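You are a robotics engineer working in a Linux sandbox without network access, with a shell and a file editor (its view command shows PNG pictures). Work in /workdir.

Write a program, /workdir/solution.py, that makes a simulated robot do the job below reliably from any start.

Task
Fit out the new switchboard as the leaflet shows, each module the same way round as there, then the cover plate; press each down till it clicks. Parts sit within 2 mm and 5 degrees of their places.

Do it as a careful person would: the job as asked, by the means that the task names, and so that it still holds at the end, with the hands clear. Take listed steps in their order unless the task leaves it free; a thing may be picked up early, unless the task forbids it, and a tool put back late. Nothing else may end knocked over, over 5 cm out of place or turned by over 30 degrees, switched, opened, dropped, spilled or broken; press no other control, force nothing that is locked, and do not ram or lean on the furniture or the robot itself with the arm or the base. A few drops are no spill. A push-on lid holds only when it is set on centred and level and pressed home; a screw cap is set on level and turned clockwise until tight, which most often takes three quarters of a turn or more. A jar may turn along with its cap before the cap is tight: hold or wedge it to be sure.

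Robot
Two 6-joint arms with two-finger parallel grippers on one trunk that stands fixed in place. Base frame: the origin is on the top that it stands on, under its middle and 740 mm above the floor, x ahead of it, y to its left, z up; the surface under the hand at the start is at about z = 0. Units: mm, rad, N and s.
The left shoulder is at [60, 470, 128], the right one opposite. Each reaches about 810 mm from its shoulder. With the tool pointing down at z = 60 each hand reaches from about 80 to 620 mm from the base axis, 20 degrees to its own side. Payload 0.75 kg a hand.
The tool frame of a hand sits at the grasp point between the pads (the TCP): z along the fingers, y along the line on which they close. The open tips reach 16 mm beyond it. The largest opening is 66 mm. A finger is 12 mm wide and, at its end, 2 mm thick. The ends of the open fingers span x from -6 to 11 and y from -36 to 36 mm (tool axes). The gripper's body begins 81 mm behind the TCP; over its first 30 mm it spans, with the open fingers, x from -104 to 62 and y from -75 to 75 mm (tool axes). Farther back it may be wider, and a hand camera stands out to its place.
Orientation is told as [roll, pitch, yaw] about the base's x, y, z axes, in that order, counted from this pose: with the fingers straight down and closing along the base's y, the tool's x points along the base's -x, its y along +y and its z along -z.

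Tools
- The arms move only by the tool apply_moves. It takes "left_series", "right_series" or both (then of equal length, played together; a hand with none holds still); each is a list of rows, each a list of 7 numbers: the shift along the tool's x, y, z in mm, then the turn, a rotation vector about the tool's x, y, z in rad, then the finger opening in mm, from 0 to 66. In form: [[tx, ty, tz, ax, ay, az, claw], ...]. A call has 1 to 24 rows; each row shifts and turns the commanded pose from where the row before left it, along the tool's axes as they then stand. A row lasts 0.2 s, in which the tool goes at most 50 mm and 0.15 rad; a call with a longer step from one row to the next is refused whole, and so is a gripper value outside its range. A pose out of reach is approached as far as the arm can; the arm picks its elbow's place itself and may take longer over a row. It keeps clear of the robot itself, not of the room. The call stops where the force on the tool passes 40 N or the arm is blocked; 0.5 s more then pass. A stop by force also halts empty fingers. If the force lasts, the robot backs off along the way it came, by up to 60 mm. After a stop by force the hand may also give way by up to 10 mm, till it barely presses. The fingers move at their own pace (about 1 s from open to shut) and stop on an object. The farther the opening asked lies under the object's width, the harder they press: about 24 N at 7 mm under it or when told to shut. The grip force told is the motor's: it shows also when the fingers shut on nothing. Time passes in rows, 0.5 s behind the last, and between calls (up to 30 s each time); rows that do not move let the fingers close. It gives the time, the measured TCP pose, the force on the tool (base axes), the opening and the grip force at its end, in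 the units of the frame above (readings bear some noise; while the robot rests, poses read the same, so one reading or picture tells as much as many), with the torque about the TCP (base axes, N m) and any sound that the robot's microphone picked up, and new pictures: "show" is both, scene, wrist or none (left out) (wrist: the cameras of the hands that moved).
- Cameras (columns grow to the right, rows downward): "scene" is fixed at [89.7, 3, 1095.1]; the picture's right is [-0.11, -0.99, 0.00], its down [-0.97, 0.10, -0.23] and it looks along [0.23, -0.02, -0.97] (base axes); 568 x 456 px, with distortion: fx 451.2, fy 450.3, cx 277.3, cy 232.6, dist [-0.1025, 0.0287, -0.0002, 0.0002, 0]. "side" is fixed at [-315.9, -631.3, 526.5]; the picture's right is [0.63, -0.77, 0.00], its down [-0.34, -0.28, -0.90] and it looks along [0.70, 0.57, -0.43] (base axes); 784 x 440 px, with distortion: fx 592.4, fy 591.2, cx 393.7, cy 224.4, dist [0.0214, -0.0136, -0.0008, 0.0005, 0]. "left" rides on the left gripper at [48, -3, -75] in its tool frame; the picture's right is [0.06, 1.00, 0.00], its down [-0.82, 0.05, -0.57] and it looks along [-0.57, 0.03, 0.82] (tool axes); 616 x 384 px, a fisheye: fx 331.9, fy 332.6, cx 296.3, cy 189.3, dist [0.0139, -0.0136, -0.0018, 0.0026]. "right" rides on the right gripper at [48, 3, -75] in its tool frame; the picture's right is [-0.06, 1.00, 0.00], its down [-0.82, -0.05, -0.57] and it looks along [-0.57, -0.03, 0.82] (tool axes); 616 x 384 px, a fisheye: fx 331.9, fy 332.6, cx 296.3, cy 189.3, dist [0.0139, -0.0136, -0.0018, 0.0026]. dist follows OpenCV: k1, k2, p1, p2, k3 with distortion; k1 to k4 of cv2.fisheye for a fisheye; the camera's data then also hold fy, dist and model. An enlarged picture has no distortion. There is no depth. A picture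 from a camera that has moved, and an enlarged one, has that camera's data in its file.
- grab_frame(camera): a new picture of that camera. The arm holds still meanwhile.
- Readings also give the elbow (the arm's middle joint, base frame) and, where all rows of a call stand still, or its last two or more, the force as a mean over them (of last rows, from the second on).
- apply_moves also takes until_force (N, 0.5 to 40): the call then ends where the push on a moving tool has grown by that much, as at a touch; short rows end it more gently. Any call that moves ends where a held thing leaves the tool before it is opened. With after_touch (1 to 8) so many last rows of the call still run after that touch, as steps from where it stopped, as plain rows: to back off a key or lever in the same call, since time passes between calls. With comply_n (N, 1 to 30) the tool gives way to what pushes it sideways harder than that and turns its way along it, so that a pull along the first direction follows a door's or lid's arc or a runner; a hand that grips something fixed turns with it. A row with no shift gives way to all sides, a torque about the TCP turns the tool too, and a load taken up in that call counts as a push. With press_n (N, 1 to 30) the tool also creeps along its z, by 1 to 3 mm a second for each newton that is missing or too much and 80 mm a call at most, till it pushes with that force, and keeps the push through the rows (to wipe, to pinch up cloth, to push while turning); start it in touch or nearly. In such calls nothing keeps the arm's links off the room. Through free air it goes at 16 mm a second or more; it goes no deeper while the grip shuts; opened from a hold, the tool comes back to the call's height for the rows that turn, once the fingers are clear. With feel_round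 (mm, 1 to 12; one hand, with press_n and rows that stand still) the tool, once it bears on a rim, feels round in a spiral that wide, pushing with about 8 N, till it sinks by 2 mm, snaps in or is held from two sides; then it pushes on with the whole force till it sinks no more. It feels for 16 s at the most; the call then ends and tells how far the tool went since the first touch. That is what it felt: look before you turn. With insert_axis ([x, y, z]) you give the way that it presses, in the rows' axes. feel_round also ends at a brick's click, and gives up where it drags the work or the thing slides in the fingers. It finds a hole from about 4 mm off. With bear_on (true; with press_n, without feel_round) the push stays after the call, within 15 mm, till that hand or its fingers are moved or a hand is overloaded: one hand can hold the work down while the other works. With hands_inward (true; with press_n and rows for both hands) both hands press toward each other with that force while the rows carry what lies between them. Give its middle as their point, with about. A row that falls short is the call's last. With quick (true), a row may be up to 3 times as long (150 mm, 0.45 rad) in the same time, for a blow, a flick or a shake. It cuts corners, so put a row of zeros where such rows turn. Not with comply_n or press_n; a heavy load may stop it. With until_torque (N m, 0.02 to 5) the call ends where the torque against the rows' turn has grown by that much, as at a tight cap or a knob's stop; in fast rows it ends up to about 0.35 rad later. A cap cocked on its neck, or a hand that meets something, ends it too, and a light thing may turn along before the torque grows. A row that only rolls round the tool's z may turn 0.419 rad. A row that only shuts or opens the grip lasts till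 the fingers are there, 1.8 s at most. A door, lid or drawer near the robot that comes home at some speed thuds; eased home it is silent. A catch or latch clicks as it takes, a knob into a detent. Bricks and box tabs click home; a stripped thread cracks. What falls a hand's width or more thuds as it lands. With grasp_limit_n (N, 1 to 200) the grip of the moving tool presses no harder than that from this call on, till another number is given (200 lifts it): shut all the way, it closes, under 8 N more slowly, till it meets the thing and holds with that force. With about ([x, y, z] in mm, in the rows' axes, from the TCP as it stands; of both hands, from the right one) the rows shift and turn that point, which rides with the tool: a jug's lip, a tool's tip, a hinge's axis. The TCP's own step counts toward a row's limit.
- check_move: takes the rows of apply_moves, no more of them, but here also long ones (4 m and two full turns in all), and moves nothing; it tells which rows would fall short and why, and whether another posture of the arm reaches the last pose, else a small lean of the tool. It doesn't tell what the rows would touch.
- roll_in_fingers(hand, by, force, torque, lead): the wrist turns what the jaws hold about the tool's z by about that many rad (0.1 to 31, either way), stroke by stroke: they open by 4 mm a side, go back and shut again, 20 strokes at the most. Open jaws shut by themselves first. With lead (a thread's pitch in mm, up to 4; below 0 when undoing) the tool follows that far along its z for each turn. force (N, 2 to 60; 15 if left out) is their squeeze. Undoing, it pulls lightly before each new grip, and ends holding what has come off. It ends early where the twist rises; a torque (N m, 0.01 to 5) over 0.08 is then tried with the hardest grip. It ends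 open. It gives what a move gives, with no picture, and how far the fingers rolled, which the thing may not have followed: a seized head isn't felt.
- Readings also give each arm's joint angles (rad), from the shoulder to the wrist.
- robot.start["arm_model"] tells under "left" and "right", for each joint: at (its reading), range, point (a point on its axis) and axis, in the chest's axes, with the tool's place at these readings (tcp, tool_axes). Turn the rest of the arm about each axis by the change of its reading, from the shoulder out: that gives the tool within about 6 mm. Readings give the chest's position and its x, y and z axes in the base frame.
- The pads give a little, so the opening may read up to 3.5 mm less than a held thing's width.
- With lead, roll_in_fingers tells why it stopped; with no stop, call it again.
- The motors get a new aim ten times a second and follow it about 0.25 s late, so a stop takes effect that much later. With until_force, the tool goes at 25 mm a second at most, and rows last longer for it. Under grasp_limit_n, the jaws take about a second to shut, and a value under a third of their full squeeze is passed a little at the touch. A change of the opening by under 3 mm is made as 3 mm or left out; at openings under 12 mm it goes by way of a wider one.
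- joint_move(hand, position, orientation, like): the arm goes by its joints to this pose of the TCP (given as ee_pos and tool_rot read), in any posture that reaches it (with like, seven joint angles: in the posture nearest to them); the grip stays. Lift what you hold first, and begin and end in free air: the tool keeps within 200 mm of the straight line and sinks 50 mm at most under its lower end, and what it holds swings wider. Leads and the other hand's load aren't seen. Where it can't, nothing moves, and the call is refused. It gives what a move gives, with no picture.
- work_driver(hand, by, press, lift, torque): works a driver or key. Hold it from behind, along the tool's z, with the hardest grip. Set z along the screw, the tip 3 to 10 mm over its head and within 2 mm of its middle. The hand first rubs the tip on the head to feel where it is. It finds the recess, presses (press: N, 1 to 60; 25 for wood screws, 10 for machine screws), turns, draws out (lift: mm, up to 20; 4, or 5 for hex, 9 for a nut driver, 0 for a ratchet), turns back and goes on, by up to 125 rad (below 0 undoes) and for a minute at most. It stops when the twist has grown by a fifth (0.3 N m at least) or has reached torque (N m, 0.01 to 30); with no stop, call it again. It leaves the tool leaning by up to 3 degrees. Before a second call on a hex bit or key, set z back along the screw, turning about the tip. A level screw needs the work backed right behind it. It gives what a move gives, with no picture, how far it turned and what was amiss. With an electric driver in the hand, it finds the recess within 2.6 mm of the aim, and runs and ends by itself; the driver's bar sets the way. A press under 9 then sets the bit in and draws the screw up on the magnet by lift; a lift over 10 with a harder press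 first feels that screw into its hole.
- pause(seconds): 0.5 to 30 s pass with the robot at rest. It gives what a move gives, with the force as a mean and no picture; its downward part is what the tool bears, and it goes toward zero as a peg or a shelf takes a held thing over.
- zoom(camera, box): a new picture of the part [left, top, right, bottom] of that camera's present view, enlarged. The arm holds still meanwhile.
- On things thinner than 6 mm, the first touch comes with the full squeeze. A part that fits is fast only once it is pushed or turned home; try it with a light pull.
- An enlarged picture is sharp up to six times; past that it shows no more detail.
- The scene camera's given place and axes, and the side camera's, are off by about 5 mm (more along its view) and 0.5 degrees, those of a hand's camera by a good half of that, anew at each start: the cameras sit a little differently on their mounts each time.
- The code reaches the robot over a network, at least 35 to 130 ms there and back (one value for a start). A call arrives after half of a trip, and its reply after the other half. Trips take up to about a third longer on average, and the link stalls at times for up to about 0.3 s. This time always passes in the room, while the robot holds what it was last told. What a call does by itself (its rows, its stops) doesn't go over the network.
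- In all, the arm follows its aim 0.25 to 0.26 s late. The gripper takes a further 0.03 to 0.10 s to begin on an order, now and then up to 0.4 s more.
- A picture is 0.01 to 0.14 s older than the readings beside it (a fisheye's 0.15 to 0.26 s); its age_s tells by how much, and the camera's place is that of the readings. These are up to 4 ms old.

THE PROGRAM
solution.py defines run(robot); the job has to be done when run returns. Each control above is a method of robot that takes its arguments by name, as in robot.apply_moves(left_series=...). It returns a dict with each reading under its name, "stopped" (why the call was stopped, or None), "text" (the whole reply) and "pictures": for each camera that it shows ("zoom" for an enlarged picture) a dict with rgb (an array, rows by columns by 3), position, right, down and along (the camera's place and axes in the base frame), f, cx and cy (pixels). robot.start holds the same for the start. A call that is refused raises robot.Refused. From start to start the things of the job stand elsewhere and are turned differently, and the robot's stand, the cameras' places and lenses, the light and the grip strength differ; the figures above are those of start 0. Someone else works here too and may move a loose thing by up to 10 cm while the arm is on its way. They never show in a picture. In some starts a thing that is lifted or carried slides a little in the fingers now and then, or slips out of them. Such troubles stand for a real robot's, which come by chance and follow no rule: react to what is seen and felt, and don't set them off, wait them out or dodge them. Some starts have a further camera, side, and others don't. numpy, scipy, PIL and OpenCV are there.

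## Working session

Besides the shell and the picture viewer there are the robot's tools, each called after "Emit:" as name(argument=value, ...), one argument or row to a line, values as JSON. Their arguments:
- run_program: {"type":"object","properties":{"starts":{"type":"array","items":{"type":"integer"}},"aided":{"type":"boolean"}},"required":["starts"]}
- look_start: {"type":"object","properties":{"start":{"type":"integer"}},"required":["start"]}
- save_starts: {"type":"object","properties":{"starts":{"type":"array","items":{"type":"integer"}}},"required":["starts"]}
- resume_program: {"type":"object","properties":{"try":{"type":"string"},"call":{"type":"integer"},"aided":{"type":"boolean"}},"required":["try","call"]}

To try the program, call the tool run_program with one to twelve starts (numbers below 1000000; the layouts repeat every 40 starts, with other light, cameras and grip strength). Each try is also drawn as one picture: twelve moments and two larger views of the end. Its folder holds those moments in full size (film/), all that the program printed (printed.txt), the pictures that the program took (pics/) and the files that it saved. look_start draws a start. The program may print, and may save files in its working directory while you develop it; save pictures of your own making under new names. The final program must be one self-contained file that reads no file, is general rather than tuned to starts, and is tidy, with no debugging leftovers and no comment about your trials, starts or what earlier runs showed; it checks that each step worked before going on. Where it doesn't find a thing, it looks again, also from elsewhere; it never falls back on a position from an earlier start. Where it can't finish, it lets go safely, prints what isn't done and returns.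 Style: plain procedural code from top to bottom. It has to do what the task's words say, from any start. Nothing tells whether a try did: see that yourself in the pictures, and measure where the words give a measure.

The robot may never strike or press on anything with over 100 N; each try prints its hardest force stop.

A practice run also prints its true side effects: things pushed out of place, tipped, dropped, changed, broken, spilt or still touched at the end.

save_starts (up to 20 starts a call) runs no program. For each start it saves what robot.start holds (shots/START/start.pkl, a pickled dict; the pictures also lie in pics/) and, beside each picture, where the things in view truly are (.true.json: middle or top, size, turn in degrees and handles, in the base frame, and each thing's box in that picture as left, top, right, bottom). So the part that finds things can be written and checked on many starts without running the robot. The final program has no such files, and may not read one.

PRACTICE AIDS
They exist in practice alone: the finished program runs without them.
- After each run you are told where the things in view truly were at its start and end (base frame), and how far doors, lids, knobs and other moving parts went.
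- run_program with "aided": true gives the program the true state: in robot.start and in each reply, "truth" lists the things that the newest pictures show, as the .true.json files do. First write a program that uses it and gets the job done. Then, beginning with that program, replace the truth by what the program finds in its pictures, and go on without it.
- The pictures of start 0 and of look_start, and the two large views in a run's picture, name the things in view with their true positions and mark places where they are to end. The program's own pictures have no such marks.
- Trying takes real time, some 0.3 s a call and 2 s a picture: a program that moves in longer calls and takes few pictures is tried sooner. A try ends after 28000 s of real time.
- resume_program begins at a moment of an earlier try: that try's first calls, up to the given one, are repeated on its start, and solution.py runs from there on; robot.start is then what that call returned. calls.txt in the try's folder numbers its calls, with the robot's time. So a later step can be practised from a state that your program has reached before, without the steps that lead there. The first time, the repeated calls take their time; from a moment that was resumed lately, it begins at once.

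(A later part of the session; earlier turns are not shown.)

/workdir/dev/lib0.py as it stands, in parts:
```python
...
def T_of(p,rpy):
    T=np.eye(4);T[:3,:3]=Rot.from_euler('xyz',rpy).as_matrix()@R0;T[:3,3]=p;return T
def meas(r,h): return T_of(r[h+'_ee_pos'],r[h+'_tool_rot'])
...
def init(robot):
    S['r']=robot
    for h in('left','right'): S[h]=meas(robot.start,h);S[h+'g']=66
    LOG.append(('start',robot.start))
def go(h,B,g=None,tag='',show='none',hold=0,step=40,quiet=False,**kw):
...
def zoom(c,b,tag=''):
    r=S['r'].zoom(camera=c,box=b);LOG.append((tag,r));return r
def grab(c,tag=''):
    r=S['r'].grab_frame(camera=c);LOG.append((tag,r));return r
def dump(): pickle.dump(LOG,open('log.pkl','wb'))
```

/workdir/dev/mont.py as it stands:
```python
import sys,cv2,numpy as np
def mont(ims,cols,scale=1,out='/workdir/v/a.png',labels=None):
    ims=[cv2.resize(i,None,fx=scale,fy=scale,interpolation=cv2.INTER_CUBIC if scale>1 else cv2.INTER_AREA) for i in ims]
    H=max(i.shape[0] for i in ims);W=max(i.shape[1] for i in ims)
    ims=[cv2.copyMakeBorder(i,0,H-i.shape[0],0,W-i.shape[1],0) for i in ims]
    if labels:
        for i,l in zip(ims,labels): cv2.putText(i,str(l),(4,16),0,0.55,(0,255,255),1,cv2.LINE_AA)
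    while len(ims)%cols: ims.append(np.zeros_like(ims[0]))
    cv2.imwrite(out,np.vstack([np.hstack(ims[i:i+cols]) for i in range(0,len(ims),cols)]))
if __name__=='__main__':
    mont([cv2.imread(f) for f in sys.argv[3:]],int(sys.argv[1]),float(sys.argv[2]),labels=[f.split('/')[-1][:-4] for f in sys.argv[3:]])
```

View /workdir/v/b.png

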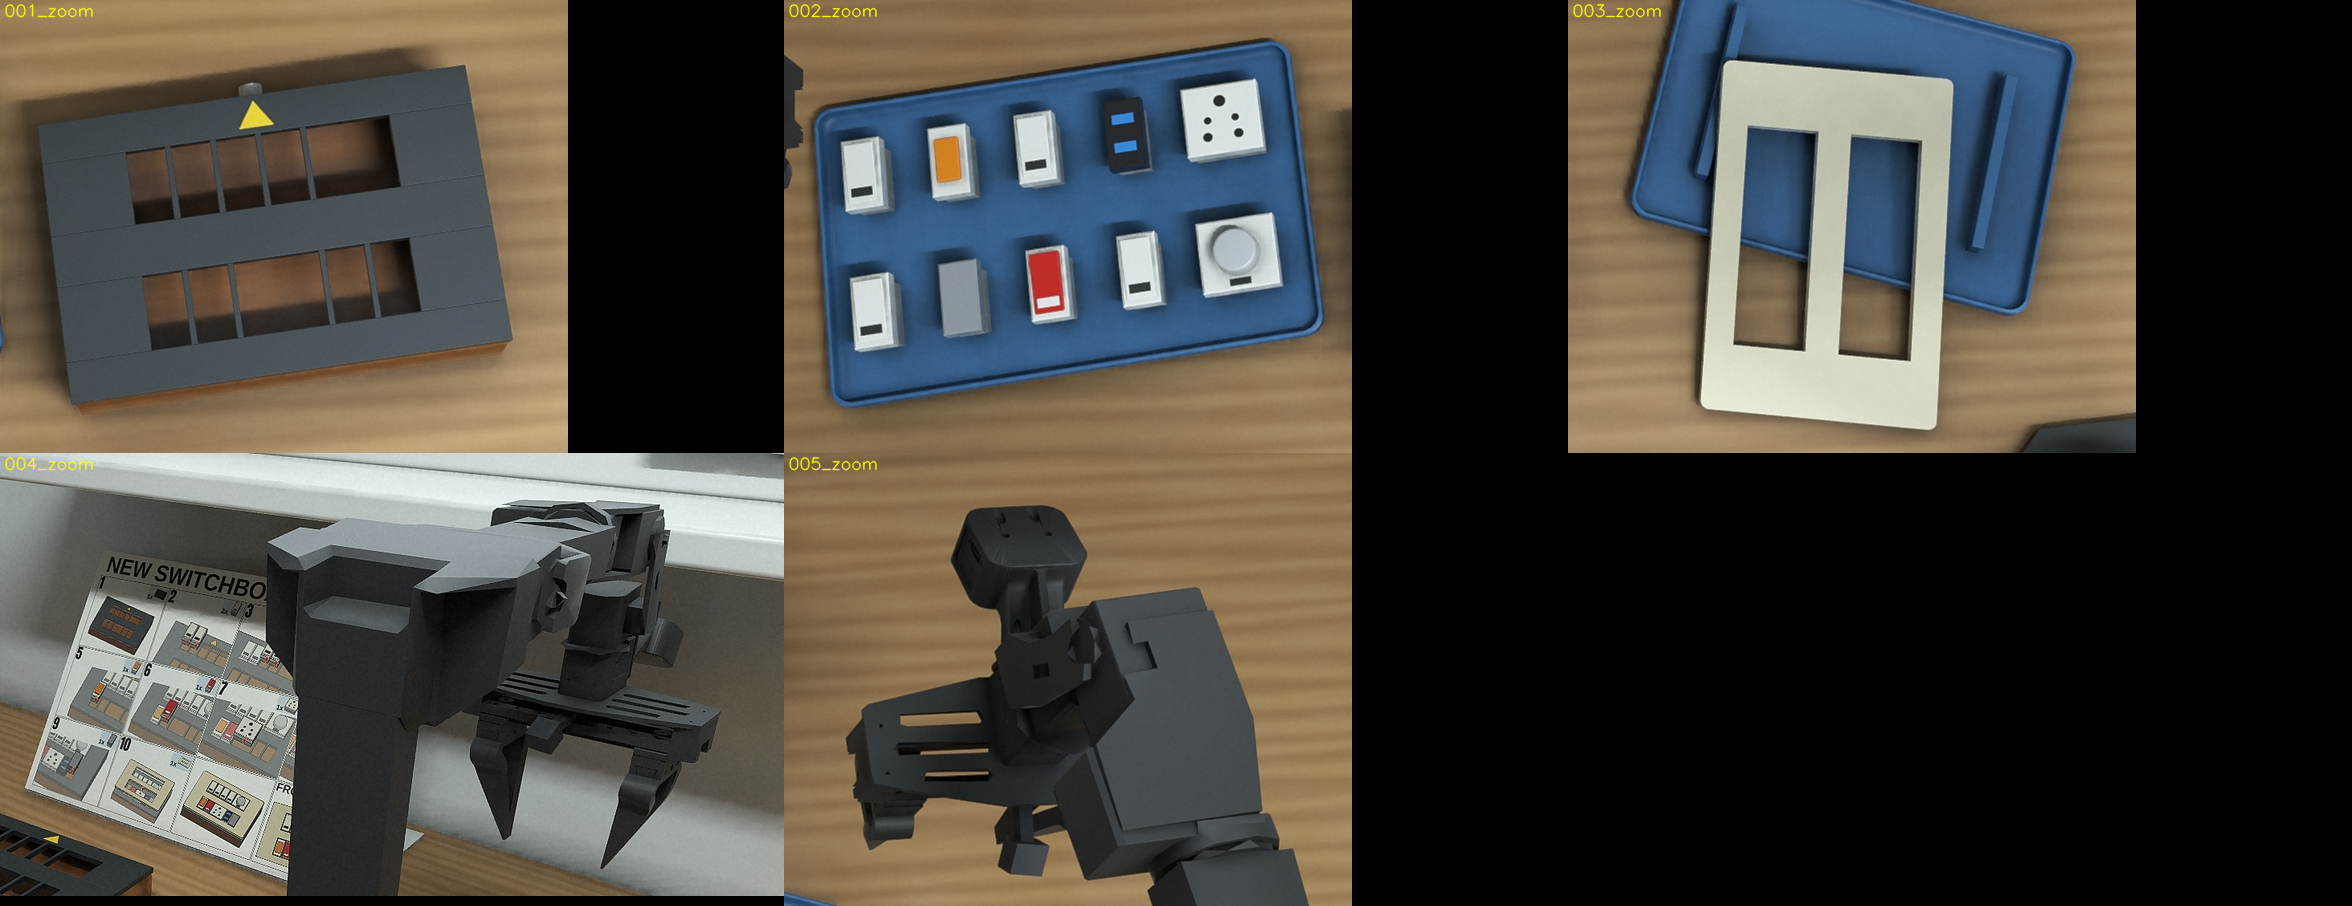

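View /workdir/v/a.png

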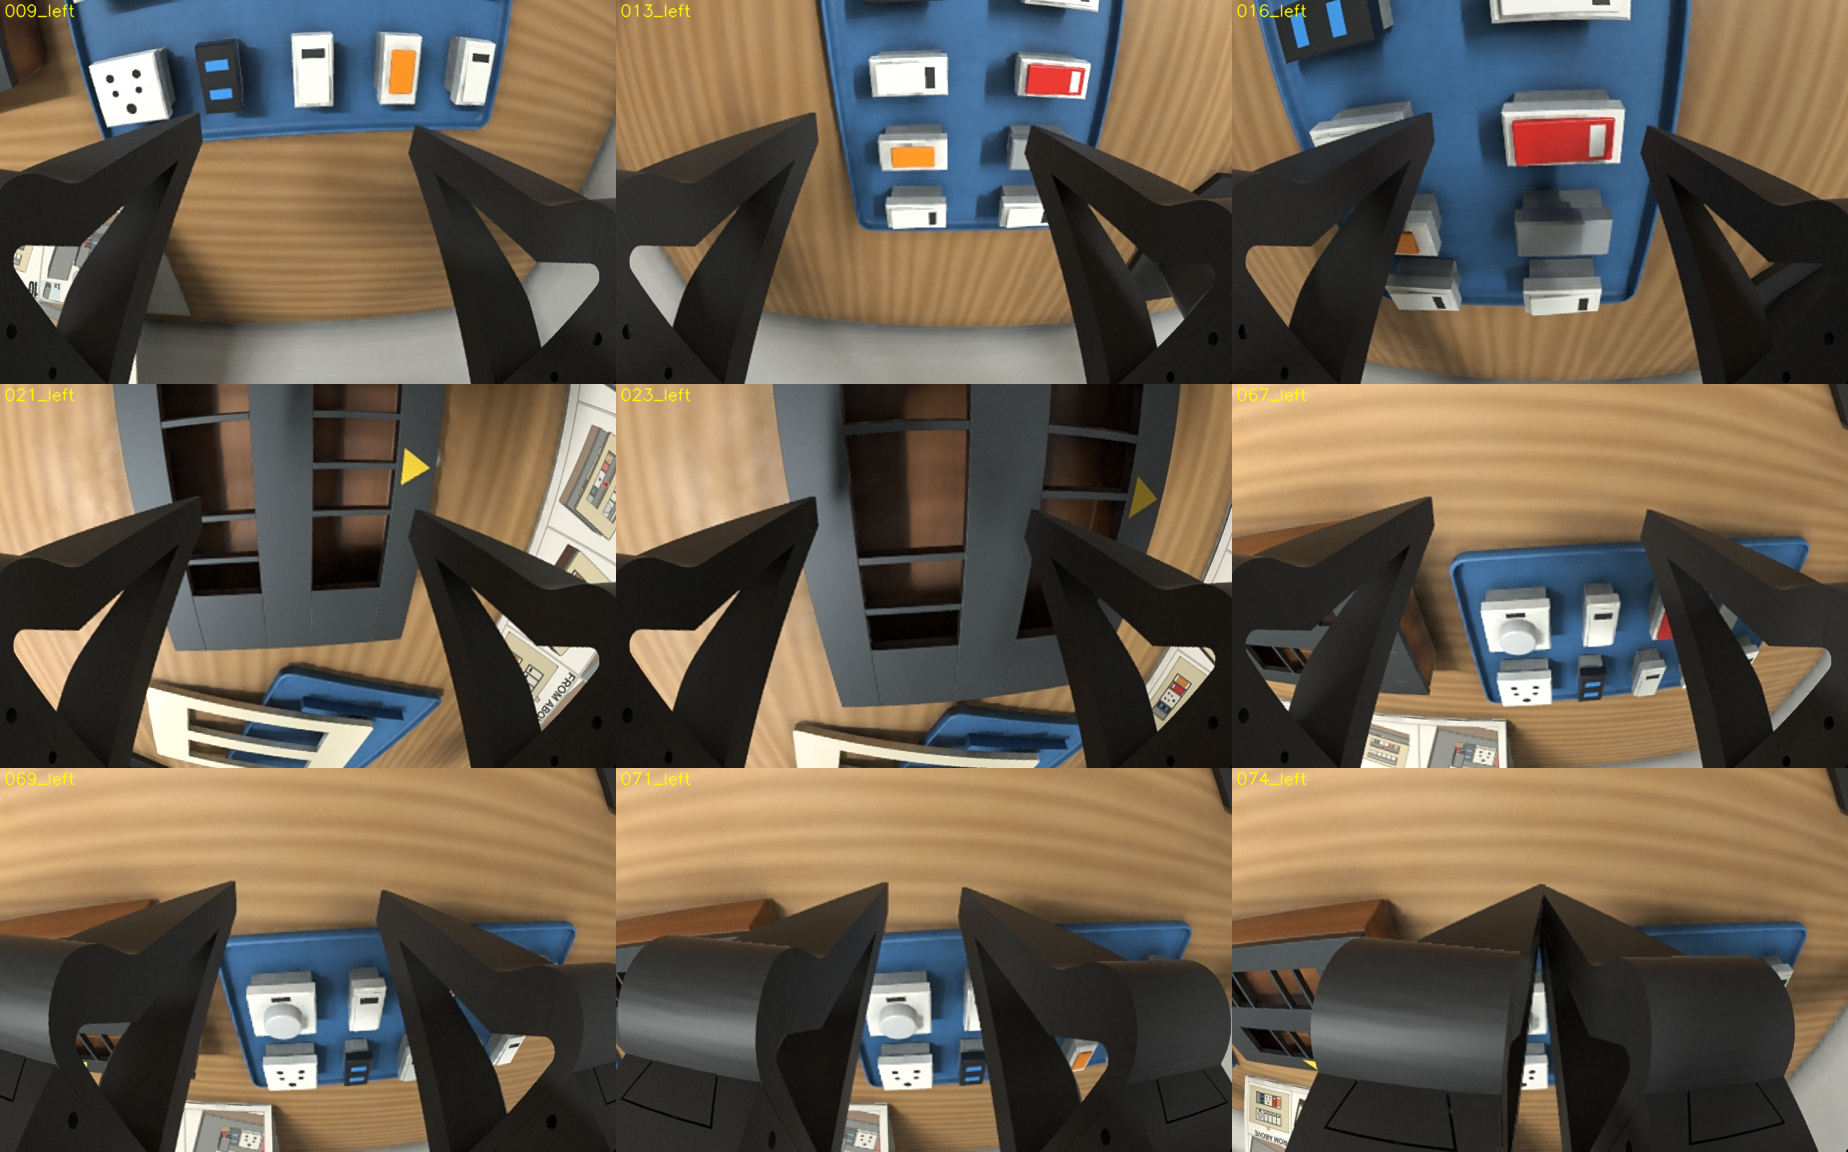

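```bash
cd /workdir; cat > dev/kin.py <<'E'
import numpy as np
from scipy.spatial.transform import Rotation as Rot
JI=[0,1,3,4,5,6]
class Arm:
    def __init__(s,start,h):
        m=start['arm_model'][h];c=np.array([0,0,128.])
        s.q0=np.array(m['at'])[JI];s.p=np.array(m['point'])[JI]+c;a=np.array(m['axis'])[JI];s.a=a/np.linalg.norm(a,axis=1)[:,None]
        s.T=np.eye(4);s.T[:3,:3]=Rot.from_matrix(np.array(m['tool_axes']).T).as_matrix();s.T[:3,3]=np.array(m['tcp'])+c
    def fk(s,q,jac=False):
        M=np.eye(4);ax=[];pt=[]
        for j in range(6):
            ax.append(M[:3,:3]@s.a[j]);pt.append(M[:3,:3]@s.p[j]+M[:3,3])
            R=Rot.from_rotvec(s.a[j]*(q[j]-s.q0[j])).as_matrix();E=np.eye(4);E[:3,:3]=R;E[:3,3]=s.p[j]-R@s.p[j];M=M@E
        T=M@s.T
        if not jac:return T
        ax=np.array(ax);pt=np.array(pt)
        return T,np.vstack([np.cross(ax,T[:3,3]-pt).T,ax.T])
    def ik(s,T,q):
        q=np.array(q,float)
        for i in range(30):
            F,J=s.fk(q,True);e=np.r_[T[:3,3]-F[:3,3],Rot.from_matrix(T[:3,:3]@F[:3,:3].T).as_rotvec()]
            d=np.linalg.solve(J,e);d*=min(1,0.3/max(1e-9,abs(d).max()));q+=d
            if abs(d).max()<1e-7:break
        return q
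E
cat > /tmp/a.py <<'E'
import sys;sys.path.insert(0,'dev')
from lib0 import *;from kin import *
L=pickle.load(open('runs/005_start0/log.pkl','rb'))
A=Arm(L[0][1],'left')
for e in L[1:]:
    if len(e)<3: continue
    t,r,B=e;q=np.array(r['left_joint angles'])[JI];M=meas(r,'left')
    qm=A.ik(M,q);qc=A.ik(B,q)
    print(t.ljust(8),'fk-read',(A.fk(q)[:3,3]-M[:3,3]).round(1),'qc',((qc-[1.107,0.57,0.82,0,1.75,2.68])*1000).round(0) if t[:4]=='step' else qc.round(2),'qm-qc mrad',((qm-qc)*1000).round(1))
E
python3 /tmp/a.py
```

```text
zero     fk-read [-0.1 -0.1  0.1] qc [ 0.32 -0.19  1.54 -0.    1.81  0.31] qm-qc mrad [-0.3 -0.1  0.1 -0.  -0.  -0.3]
zero     fk-read [-0.1 -0.1  0.2] qc [ 0.32 -0.19  1.54 -0.    1.81  0.31] qm-qc mrad [-0.3 -0.2  0.5 -0.  -0.3 -0.3]
tray     fk-read [ 0.3 -0.  -0.1] qc [0.49 0.12 1.72 0.   1.31 0.49] qm-qc mrad [ 0.1 -9.8 -1.1 -1.6  3.8  2.5]
zero     fk-read [ 0.2  0.  -0.5] qc [0.49 0.12 1.72 0.   1.31 0.49] qm-qc mrad [ 0.1 -9.4  0.  -1.6  2.2  3.5]
tray90   fk-read [-0.4  0.2 -0.3] qc [0.49 0.12 1.72 0.   1.3  2.06] qm-qc mrad [ 0.1 -0.2 -2.2 -0.9  5.1  2.5]
tray90   fk-read [-0.   0.7 -0.2] qc [0.59 0.03 2.09 0.   1.02 2.16] qm-qc mrad [  1.9  24.  -15.   -2.8   7.1   5.7]
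tray90   fk-read [-0.1  0.2  0. ] qc [ 0.59 -0.07  1.95  0.    1.26  2.16] qm-qc mrad [  0.3  24.4   5.5  -2.6 -13.8   4.4]
box      fk-read [ 0.2  0.3 -0.8] qc [ 1.06  0.79  0.7  -0.    1.65 -0.52] qm-qc mrad [-1.6 -4.2 11.4 -6.9 -3.1 -0.3]
box      fk-read [ 0.  -0.3  0.2] qc [ 1.11  0.71  0.95 -0.    1.48 -0.46] qm-qc mrad [ 4.9 28.1 -8.1 -8.   7.3  0.5]
step01   fk-read [-0.2  0.   0.1] qc [    1.   141.   128.    -0.  -267. -3144.] qm-qc mrad [ 6.5 25.9 -4.5 -8.   5.9  2.2]
step01   fk-read [-0.3  0.3 -0.2] qc [   -1.   144.   124.    -0.  -266. -3145.] qm-qc mrad [ 5.  23.2  1.3 -7.2  1.   2.5]
step01   fk-read [ 0.2 -0.2  0.2] qc [   -2.   146.   121.    -0.  -264. -3147.] qm-qc mrad [ 5.3 21.6  3.5 -8.   2.1  4.9]
step01   fk-read [ 0.3  0.  -0.1] qc [   -4.   148.   117.    -0.  -262. -3149.] qm-qc mrad [ 4.1 19.3  6.8 -7.7  0.3  2.7]
step01   fk-read [-0.  -0.2 -0.4] qc [   -6.   150.   113.    -0.  -260. -3150.] qm-qc mrad [ 2.9 15.6  0.4 -7.3  7.3  0.4]
step01   fk-read [ 0.1 -0.5 -0.1] qc [   -7.   152.   109.    -0.  -259. -3152.] qm-qc mrad [  2.7  13.4 -10.5  -7.8  16.7   0.1]
step0-1  fk-read [ 0.1 -0.4 -0.5] qc [   -6.   150.   113.    -0.  -260. -3150.] qm-qc mrad [  1.1  15.9 -16.3  -7.8  20.1  -1.5]
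step0-1  fk-read [ 0.1 -0.5 -0.2] qc [   -4.   148.   117.    -0.  -262. -3149.] qm-qc mrad [ -0.9  17.  -18.3  -6.9  19.2  -3.6]
step0-1  fk-read [ 0.1 -0.5 -0.2] qc [   -2.   146.   121.    -0.  -264. -3147.] qm-qc mrad [ -2.6  19.1 -22.2  -6.9  20.9  -5.3]
step0-1  fk-read [-0.1 -0.1 -0.2] qc [   -1.   144.   124.    -0.  -266. -3145.] qm-qc mrad [ -2.   23.5 -23.   -7.7  19.2  -3.5]
step0-1  fk-read [-0.5 -0.3 -0.3] qc [    1.   141.   128.    -0.  -267. -3144.] qm-qc mrad [ -2.2  24.2 -16.9  -8.1  15.5  -2.7]
step0-1  fk-read [-0.3 -0.3 -0.3] qc [    3.   139.   132.    -0.  -269. -3142.] qm-qc mrad [ -3.5  25.9 -19.9  -8.1  16.9  -4. ]
step11   fk-read [-0.1 -0.2 -0.7] qc [    2.   135.   140.    -0.  -272. -3143.] qm-qc mrad [ -2.   29.1 -22.1  -9.   17.5  -3.3]
step11   fk-read [-0.1 -0.3  0.5] qc [    1.   131.   147.    -0.  -276. -3144.] qm-qc mrad [ -1.2  34.6 -27.5  -9.   22.   -2.5]
step11   fk-read [-0.4 -0.3 -0.3] qc [    0.   127.   155.    -0.  -279. -3145.] qm-qc mrad [ -1.4  36.3 -20.6  -7.7  19.7  -1.7]
step11   fk-read [-0.2 -0.7  0.6] qc [   -1.   123.   162.    -0.  -282. -3145.] qm-qc mrad [ -0.8  38.1 -23.6  -6.8  19.   -1.2]
step11   fk-read [-0.2 -0.1  0.2] qc [   -2.   118.   170.    -0.  -286. -3146.] qm-qc mrad [  0.4  35.5 -18.8  -6.8  16.8   0. ]
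step11   fk-read [-0.3 -0.2  0.4] qc [   -2.   114.   177.    -0.  -289. -3147.] qm-qc mrad [  1.4  36.  -21.2  -7.7  20.5   1.1]
step1-1  fk-read [-0.3 -0.2  0.3] qc [   -2.   118.   170.    -0.  -286. -3146.] qm-qc mrad [  0.5  31.9 -14.1  -7.7  17.6   0.3]
step1-1  fk-read [-0.3 -0.2  0.1] qc [   -1.   123.   162.    -0.  -282. -3145.] qm-qc mrad [-0.6 26.  -4.3 -6.9 11.8 -1.9]
step1-1  fk-read [-0.1 -0.4  0.2] qc [    0.   127.   155.    -0.  -279. -3145.] qm-qc mrad [-0.6 21.6 -0.7 -9.   8.2 -0.7]
step1-1  fk-read [-0.2 -0.2 -0.5] qc [    1.   131.   147.    -0.  -276. -3144.] qm-qc mrad [-1.3 16.3 -0.7 -9.   9.  -1.6]
step1-1  fk-read [-0.2  0.2 -0.7] qc [    2.   135.   140.    -0.  -272. -3143.] qm-qc mrad [-2.3 13.9 -6.8 -7.7 12.6 -3.8]
step1-1  fk-read [ 0.  -0.1 -0.2] qc [    3.   139.   132.    -0.  -269. -3142.] qm-qc mrad [-3.1 10.  -0.2 -7.7  9.9 -4.5]
step21   fk-read [-0.2 -0.3  0.2] qc [    3.   139.   130.    -0.  -266. -3142.] qm-qc mrad [-2.5 10.  -6.5 -7.7 11.8 -4. ]
step21   fk-read [ 0.1 -0.3 -0.1] qc [    3.   138.   127.    -0.  -263. -3142.] qm-qc mrad [-1.8  8.7 -7.  -8.5 10.8 -3.4]
step21   fk-read [-0.  -0.4 -0. ] qc [    3.   138.   124.    -0.  -260. -3142.] qm-qc mrad [ -2.1   9.2 -11.2  -8.5  14.5  -3.7]
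step21   fk-read [-0.1 -0.2  0.2] qc [    3.   138.   122.    -0.  -257. -3142.] qm-qc mrad [ -2.    9.8 -11.2  -8.5  13.9  -3.6]
step21   fk-read [ 0.1 -0.7  0.4] qc [    3.   137.   119.    -0.  -254. -3142.] qm-qc mrad [ -2.1  10.4 -12.4  -8.5  14.5  -3.7]
step21   fk-read [-0.1 -0.   0.1] qc [    3.   137.   116.    -0.  -251. -3142.] qm-qc mrad [ -2.2  11.9 -13.7  -7.6  17.   -4. ]
step2-1  fk-read [-0.1  0.1  0.1] qc [    3.   137.   119.    -0.  -254. -3142.] qm-qc mrad [ -2.1  12.  -17.2  -7.6  20.4  -3.9]
step2-1  fk-read [-0.3  0.1 -1. ] qc [    3.   138.   122.    -0.  -257. -3142.] qm-qc mrad [ -2.3  11.8 -20.2  -7.6  23.6  -4. ]
step2-1  fk-read [-0.2 -0.1 -0.9] qc [    3.   138.   124.    -0.  -260. -3142.] qm-qc mrad [ -2.2  10.8 -21.4  -8.1  22.3  -3.9]
step2-1  fk-read [ 0.  -0.2 -0.2] qc [    3.   138.   127.    -0.  -263. -3142.] qm-qc mrad [ -1.8  11.9 -23.4  -8.5  19.6  -2.5]
step2-1  fk-read [ 0.  -0.2 -0. ] qc [    3.   139.   130.    -0.  -266. -3142.] qm-qc mrad [ -1.8  11.5 -25.5  -8.5  22.   -2.5]
step2-1  fk-read [ 0.1 -0.  -0.2] qc [    3.   139.   132.    -0.  -269. -3142.] qm-qc mrad [ -1.3  10.7 -15.9  -9.   14.2  -1.8]
free     fk-read [-0.4 -0.2 -0.1] qc [ 1.09 -0.11  2.07  0.    1.18  1.09] qm-qc mrad [ -0.7  20.7 -10.9  -8.   -0.1  -4.7]
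g        fk-read [ 0.  -0.1  0. ] qc [ 1.09 -0.11  2.07  0.    1.18  1.09] qm-qc mrad [-3.1 18.  -6.9 -8.  -1.5 -3.1]
g        fk-read [0.1 0.  0.1] qc [ 1.09 -0.11  2.07  0.    1.18  1.09] qm-qc mrad [-3.4 15.7 -3.3 -8.9 -3.3 -5. ]
g        fk-read [ 0.1 -0.3 -0.1] qc [ 1.09 -0.11  2.07  0.    1.18  1.09] qm-qc mrad [-3.5 14.8 -2.9 -7.9 -2.2 -2.4]
```

```bash
cd /workdir; cat > dev/cam.py <<'E'
import numpy as np,cv2
def cam_T(p):
    T=np.eye(4);R=np.c_[p['right'],p['down'],p['along']];u,s,v=np.linalg.svd(R);T[:3,:3]=u@v;T[:3,3]=p['position'];return T
def project(p,X):
    x,y,z=X[...,0],X[...,1],X[...,2];k=p.get('dist');m=p.get('model')
    if m=='fisheye':
        r=np.hypot(x,y)+1e-9;t=np.arctan2(r,z);t2=t*t;s=t*(1+t2*(k[0]+t2*(k[1]+t2*(k[2]+t2*k[3]))))/r;a,b=x*s,y*s
    else:
        a,b=x/z,y/z
        if k is not None:
            r2=a*a+b*b;s=1+r2*(k[0]+r2*(k[1]+r2*k[4]));a,b=a*s+2*k[2]*a*b+k[3]*(r2+2*a*a),b*s+k[2]*(r2+2*b*b)+2*k[3]*a*b
    return np.stack([p['cx']+p['f']*a,p['cy']+p.get('fy',p['f'])*b],-1)
def pose(x,y,z,yaw):
    T=np.eye(4);c,s=np.cos(yaw),np.sin(yaw);T[:2,:2]=[[c,-s],[s,c]];T[:3,3]=x,y,z;return T
def rect(p,T,w,h,s,Tc=None):
    """picture of the plane z=0 of T; x right, y up"""
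    xs=(np.arange(int(w*s))+.5)/s-w/2;ys=h/2-(np.arange(int(h*s))+.5)/s
    X,Y=np.meshgrid(xs,ys);P=np.stack([X,Y,0*X],-1)
    M=np.linalg.inv(cam_T(p) if Tc is None else Tc)@T
    uv=project(p,P@M[:3,:3].T+M[:3,3]).astype(np.float32)
    return cv2.remap(p['rgb'],uv[...,0],uv[...,1],cv2.INTER_CUBIC)
E
cat > /tmp/a.py <<'E'
import sys;sys.path.insert(0,'dev')
from lib0 import *;from cam import *
L=pickle.load(open('runs/005_start0/log.pkl','rb'))
z=[e[1]['pictures']['zoom'] for e in L[1:6]]
from scipy.signal import find_peaks
def edges(prof,s,w,th):
    g=np.abs(np.gradient(cv2.GaussianBlur(prof,(1,0),sigmaX=0.1,sigmaY=1.5),axis=0)).sum(-1).ravel()
    pk,_=find_peaks(g,height=th,distance=5)
    o=[]
    for i in pk: o.append((i+.5+0.5*(g[i-1]-g[i+1])/(g[i-1]-2*g[i]+g[i+1]))/s-w/2)
    return np.array(o)
best=None
im=rect(z[0],pose(333,-13,47,np.radians(-88.3)),260,200,5)
cv2.imwrite('v/a.png',im[:,:,::-1])
f=im.astype(np.float32)
def hx(y0,y1,f=f,W=260,H=200,th=2): return edges(f[int((H/2-y1)*5):int((H/2-y0)*5)].mean(0)[:,None],5,W,th)
def vy(x0,x1,f=f,W=260,H=200,th=2): return -edges(f[:,int((W/2+x0)*5):int((W/2+x1)*5)].mean(1)[:,None],5,H,th)
print('rowA',hx(25,35));print('rowB',hx(-45,-35));print('col',vy(-60,-50));print('col',vy(50,60));print(vy(-100,-90),vy(90,100))
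E
python3 /tmp/a.py
```

```text
rowA [-127.79 -126.54 -124.55 -122.35 -120.63 -114.44  -71.67  -51.58  -48.39  -28.26  -25.13   -5.09   -4.15   -1.91   14.02   17.13   18.15   19.1    21.77   48.77   50.05   51.41   52.84   56.53
   65.01  108.34  109.45]
rowB [-126.15 -123.32 -121.85 -120.29 -118.54 -113.79  -70.93  -50.89  -47.79  -27.59  -24.14   18.76   19.71   22.07   41.96   42.92   45.4    51.32   54.23   56.75   57.72   65.79  109.01  115.04]
col [ 80.14  78.92  65.31  45.81  44.71  43.3   17.75   6.06 -19.46 -20.52 -21.7  -46.3  -59.23 -79.97 -83.33 -85.29 -86.51 -92.95 -94.14]
col [ 97.05  80.32  66.32  46.87  45.77  44.18  18.45   7.18 -18.45 -19.53 -45.89 -58.18 -78.79 -80.62 -83.1  -84.09 -85.54 -89.79]
[ 81.93  79.67  64.75  44.55   6.06   5.17 -20.62 -59.22 -80.37 -83.69 -85.63 -86.76 -90.06 -91.19 -92.91] [ 83.52  80.82  79.1   66.98  47.2   46.38   7.81   6.94 -18.88 -57.46 -79.27 -80.35 -83.61 -85.26 -88.09 -91.25 -93.05]
```

View /workdir/v/a.png

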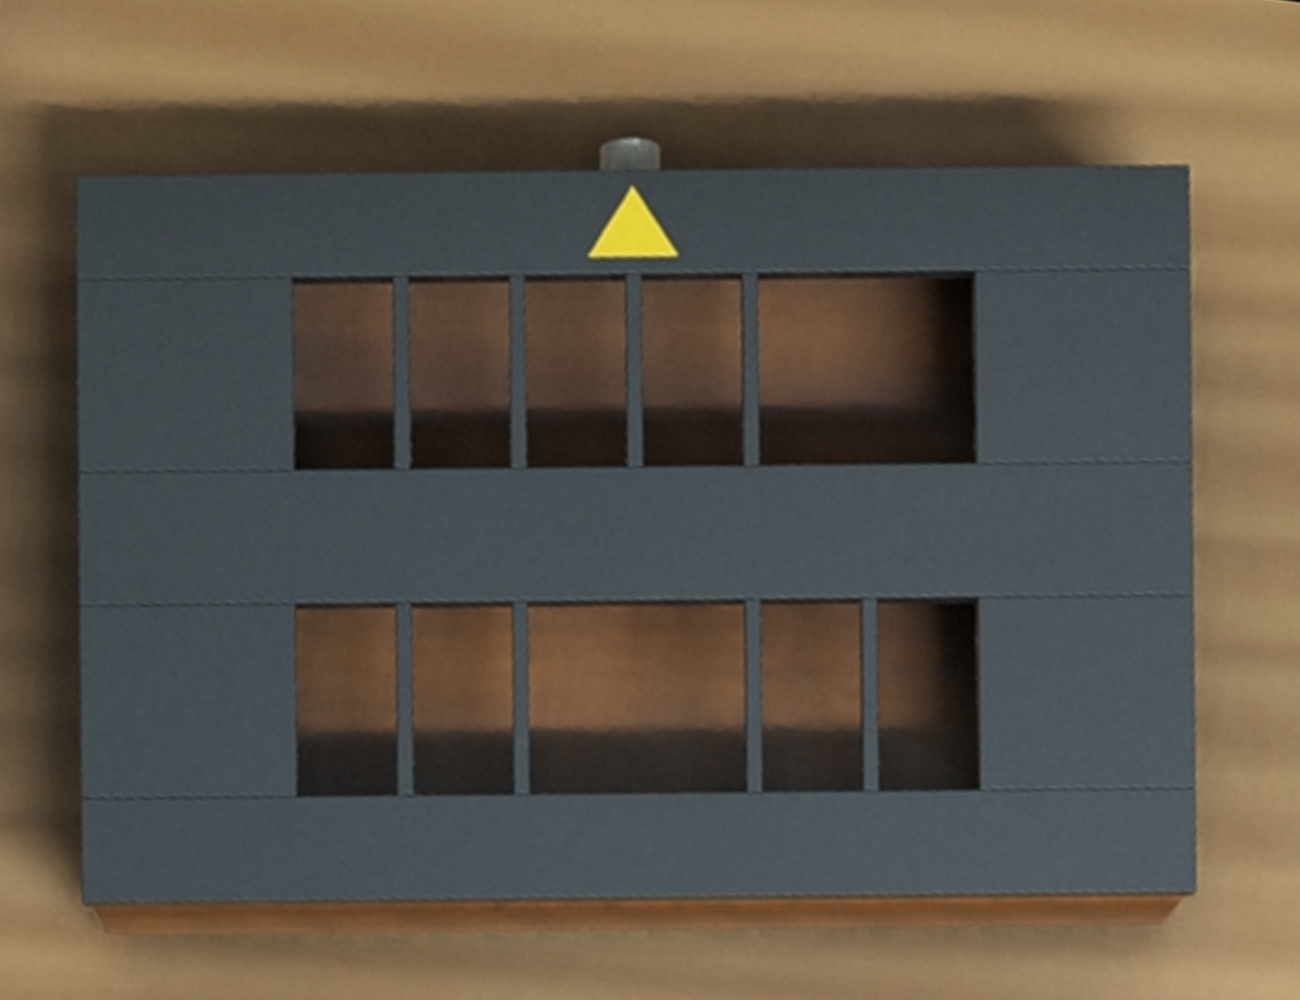

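```bash
cd /workdir; cat dev/lib0.py - > solution.py <<'E'
def run(robot):
    init(robot)
    zoom('side',[190,175,280,240],'mods');zoom('side',[255,195,345,255],'mods');zoom('side',[270,235,440,320],'box')
    zoom('side',[400,285,520,410],'cover')
    h='left'
    go(h,T_of([240,294,140],[0,0,0]),tag='t',hold=2)
    go(h,T_of([245,294,45],[0,0,0]),tag='t',hold=2);grab('left','low');zoom('left',[220,160,380,300],'lowz')
    go(h,T_of([245,180,45],[0,0,0]),tag='t',hold=2);grab('left','low');zoom('left',[220,160,380,300],'lowz')
    go(h,T_of([245,180,100],[0,0,0]),tag='t',hold=2)
    go(h,T_of([322,470,100],[0,0,-np.pi/2]),tag='t',hold=2)
    go(h,T_of([322,470,50],[0,0,-np.pi/2]),tag='t',hold=2);grab('left','low');zoom('left',[220,160,380,300],'lowz')
    go(h,T_of([322,470,100],[0,0,-np.pi/2]),tag='t',hold=2)
    for x,y in((321,400),(409,352),(415,244),(418,184),(332,180)):
        go(h,T_of([x,y,85],[0,0,-np.pi/2]),tag='t',hold=2);grab('left','over');zoom('left',[200,20,400,180],'overz')
    h='right'
    go(h,T_of([293,-314,200],[0,0,-0.2]),tag='t',hold=2);grab('right','cov')
    go(h,T_of([250,-305,130],[0,0,-0.2]),tag='t',hold=2);grab('right','cov')
    go(h,T_of([293,-314,70],[0,0,-0.2]),tag='t',hold=2);grab('right','cov')
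    zoom('right',[0,0,616,384],'covz')
    go(h,T_of([293,-314,70],[0,0,-0.2]),g=30,tag='t',hold=5);grab('right','cov')
    dump()
E
```

```text
(no output)
```

Emit:
run_program(
  starts=[0],
)

```text
start 0: the program ran to its end; ended at 31 s after 41 calls; force stops 0; side effects: none; picture: runs/006_start0/film.png
truly, at the start (base frame, mm): switchboard box middle [333.0, -13.0, 24.0], turned -88.0 degrees; white switch module middle [407.0, 405.0, 20.0], turned -87.0 degrees; white switch module middle [329.0, 239.0, 20.0], turned -87.0 degrees; white switch module middle [412.0, 299.0, 20.0], turned -87.0 degrees; white switch module middle [321.0, 400.0, 20.0], turned -87.0 degrees; fan regulator module middle [332.0, 180.0, 24.0], turned -87.0 degrees; pilot lamp module middle [409.0, 352.0, 19.0], turned -87.0 degrees; red switch module middle [326.0, 294.0, 20.0], turned -87.0 degrees; socket module middle [418.0, 184.0, 18.0], turned -87.0 degrees; charger module middle [415.0, 244.0, 18.0], turned -87.0 degrees; blank module middle [323.0, 347.0, 18.0], turned -87.0 degrees; cover plate middle [293.0, -314.0, 17.0], turned -12.0 degrees; cover tray middle [369.0, -347.0, 9.0], turned -112.0 degrees; module tray middle [369.0, 288.0, 6.0], turned -87.0 degrees; folded yellow baby t-shirt middle [270.0, -755.0, 30.0], turned -89.0 degrees; folded yellow baby t-shirt middle [278.0, -752.0, 10.0], turned -91.0 degrees
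truly, at the end (base frame, mm): switchboard box middle [333.0, -13.0, 24.0], turned -88.0 degrees; white switch module middle [407.0, 405.0, 20.0], turned -87.0 degrees; white switch module middle [329.0, 239.0, 20.0], turned -87.0 degrees; white switch module middle [412.0, 299.0, 20.0], turned -87.0 degrees; white switch module middle [321.0, 400.0, 20.0], turned -87.0 degrees; fan regulator module middle [332.0, 180.0, 24.0], turned -87.0 degrees; pilot lamp module middle [409.0, 352.0, 19.0], turned -87.0 degrees; red switch module middle [326.0, 294.0, 20.0], turned -87.0 degrees; socket module middle [418.0, 184.0, 18.0], turned -87.0 degrees; charger module middle [415.0, 244.0, 18.0], turned -87.0 degrees; blank module middle [323.0, 347.0, 18.0], turned -87.0 degrees; cover plate middle [293.0, -314.0, 17.0], turned -12.0 degrees; cover tray middle [369.0, -347.0, 9.0], turned -112.0 degrees; module tray middle [369.0, 288.0, 6.0], turned -87.0 degrees; switchboard leaflet middle [625.0, -52.0, 133.0], turned -90.0 degrees; folded yellow baby t-shirt middle [278.0, -752.0, 10.0], turned -91.0 degrees
t t=2.6 cmd [240. 294. 140.] err [ 2.6 -1.8  6.5] rot [-0.   -0.29 -0.11] F [1.0, -0.4, 4.5] gap 66.0 
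t t=4.2 cmd [245. 294.  45.] err [ 1.2 -0.8  4.4] rot [-0.11 -0.4  -0.  ] F [0.7, -1.0, 4.4] gap 66.0 
t t=6.0 cmd [245. 180.  45.] err [-1.5  4.7  1. ] rot [ 0.52 -0.12 -0.11] F [-4.2, 6.0, 0.0] gap 66.0 
t t=7.6 cmd [245. 180. 100.] err [-1.3  3.9 -6.2] rot [ 1.49  0.52 -0.01] F [-0.1, 0.2, -5.8] gap 66.0 
t t=11.4 cmd [322. 470. 100.] err [-5.2 -1.7 -2.6] rot [-0.    0.34  0.1 ] F [-6.9, -0.2, -1.4] gap 66.0 
t t=12.8 cmd [322. 470.  50.] err [ 1.3 -2.1  1.7] rot [-0.11 -0.52  0.1 ] F [0.9, 0.1, 4.7] gap 66.0 
t t=14.4 cmd [322. 470. 100.] err [-1.1 -2.  -7.8] rot [-0.12  0.8   0.1 ] F [0.6, 1.3, -6.5] gap 66.0 
t t=15.8 cmd [321. 400.  85.] err [-3.4 -2.7 -0.9] rot [-0.    0.29  0.1 ] F [-6.2, 1.6, -0.5] gap 66.0 
t t=17.6 cmd [409. 352.  85.] err [-3.6  0.2 -1.4] rot [-0.    0.11  0.1 ] F [-7.3, 2.8, -1.5] gap 66.0 
t t=19.4 cmd [415. 244.  85.] err [-5.   2.5 -0.2] rot [ 0.17  0.11 -0.01] F [-8.1, 5.3, -2.6] gap 66.0 
t t=20.9 cmd [418. 184.  85.] err [-3.3  2.5 -0.4] rot [ 0.29  0.11 -0.01] F [-6.9, 5.6, -1.2] gap 66.0 
t t=22.7 cmd [332. 180.  85.] err [ 1.7  2.7 -4.3] rot [0.97 0.52 0.11] F [7.5, -7.8, -1.0] gap 66.0 
t t=24.9 cmd [ 293. -314.  200.] err [ 0.5  0.1 -3.1] rot [-0.42 -0.03 -0.11] F [4.5, 2.1, 1.4] gap 66.0 
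t t=26.6 cmd [ 250. -305.  130.] err [ 1.4 -1.6 -3.1] rot [-0.64  0.01 -0.17] F [6.4, 4.9, 1.8] gap 66.0 
t t=28.1 cmd [ 293. -314.   70.] err [2.8 0.7 3.4] rot [-0.13 -0.62 -0.34] F [-0.3, 0.5, 3.9] gap 66.0 
t t=30.5 cmd [ 293. -314.   70.] err [2.6 0.1 3.3] rot [-0.25 -0.65 -0.12] F [2.4, 1.3, 3.2] gap 30.0
```

```bash
cd /workdir; R=runs/006_start0; python3 dev/mont.py 4 0.8 $(ls $R/pics/*zoom.png | head -12) ; cp v/a.png v/b.png;  python3 dev/mont.py 3 0.9 $(ls $R/pics/*right.png | tail -n +2) $(ls $R/pics/*zoom.png | tail -1)
```

```text
(no output)
```

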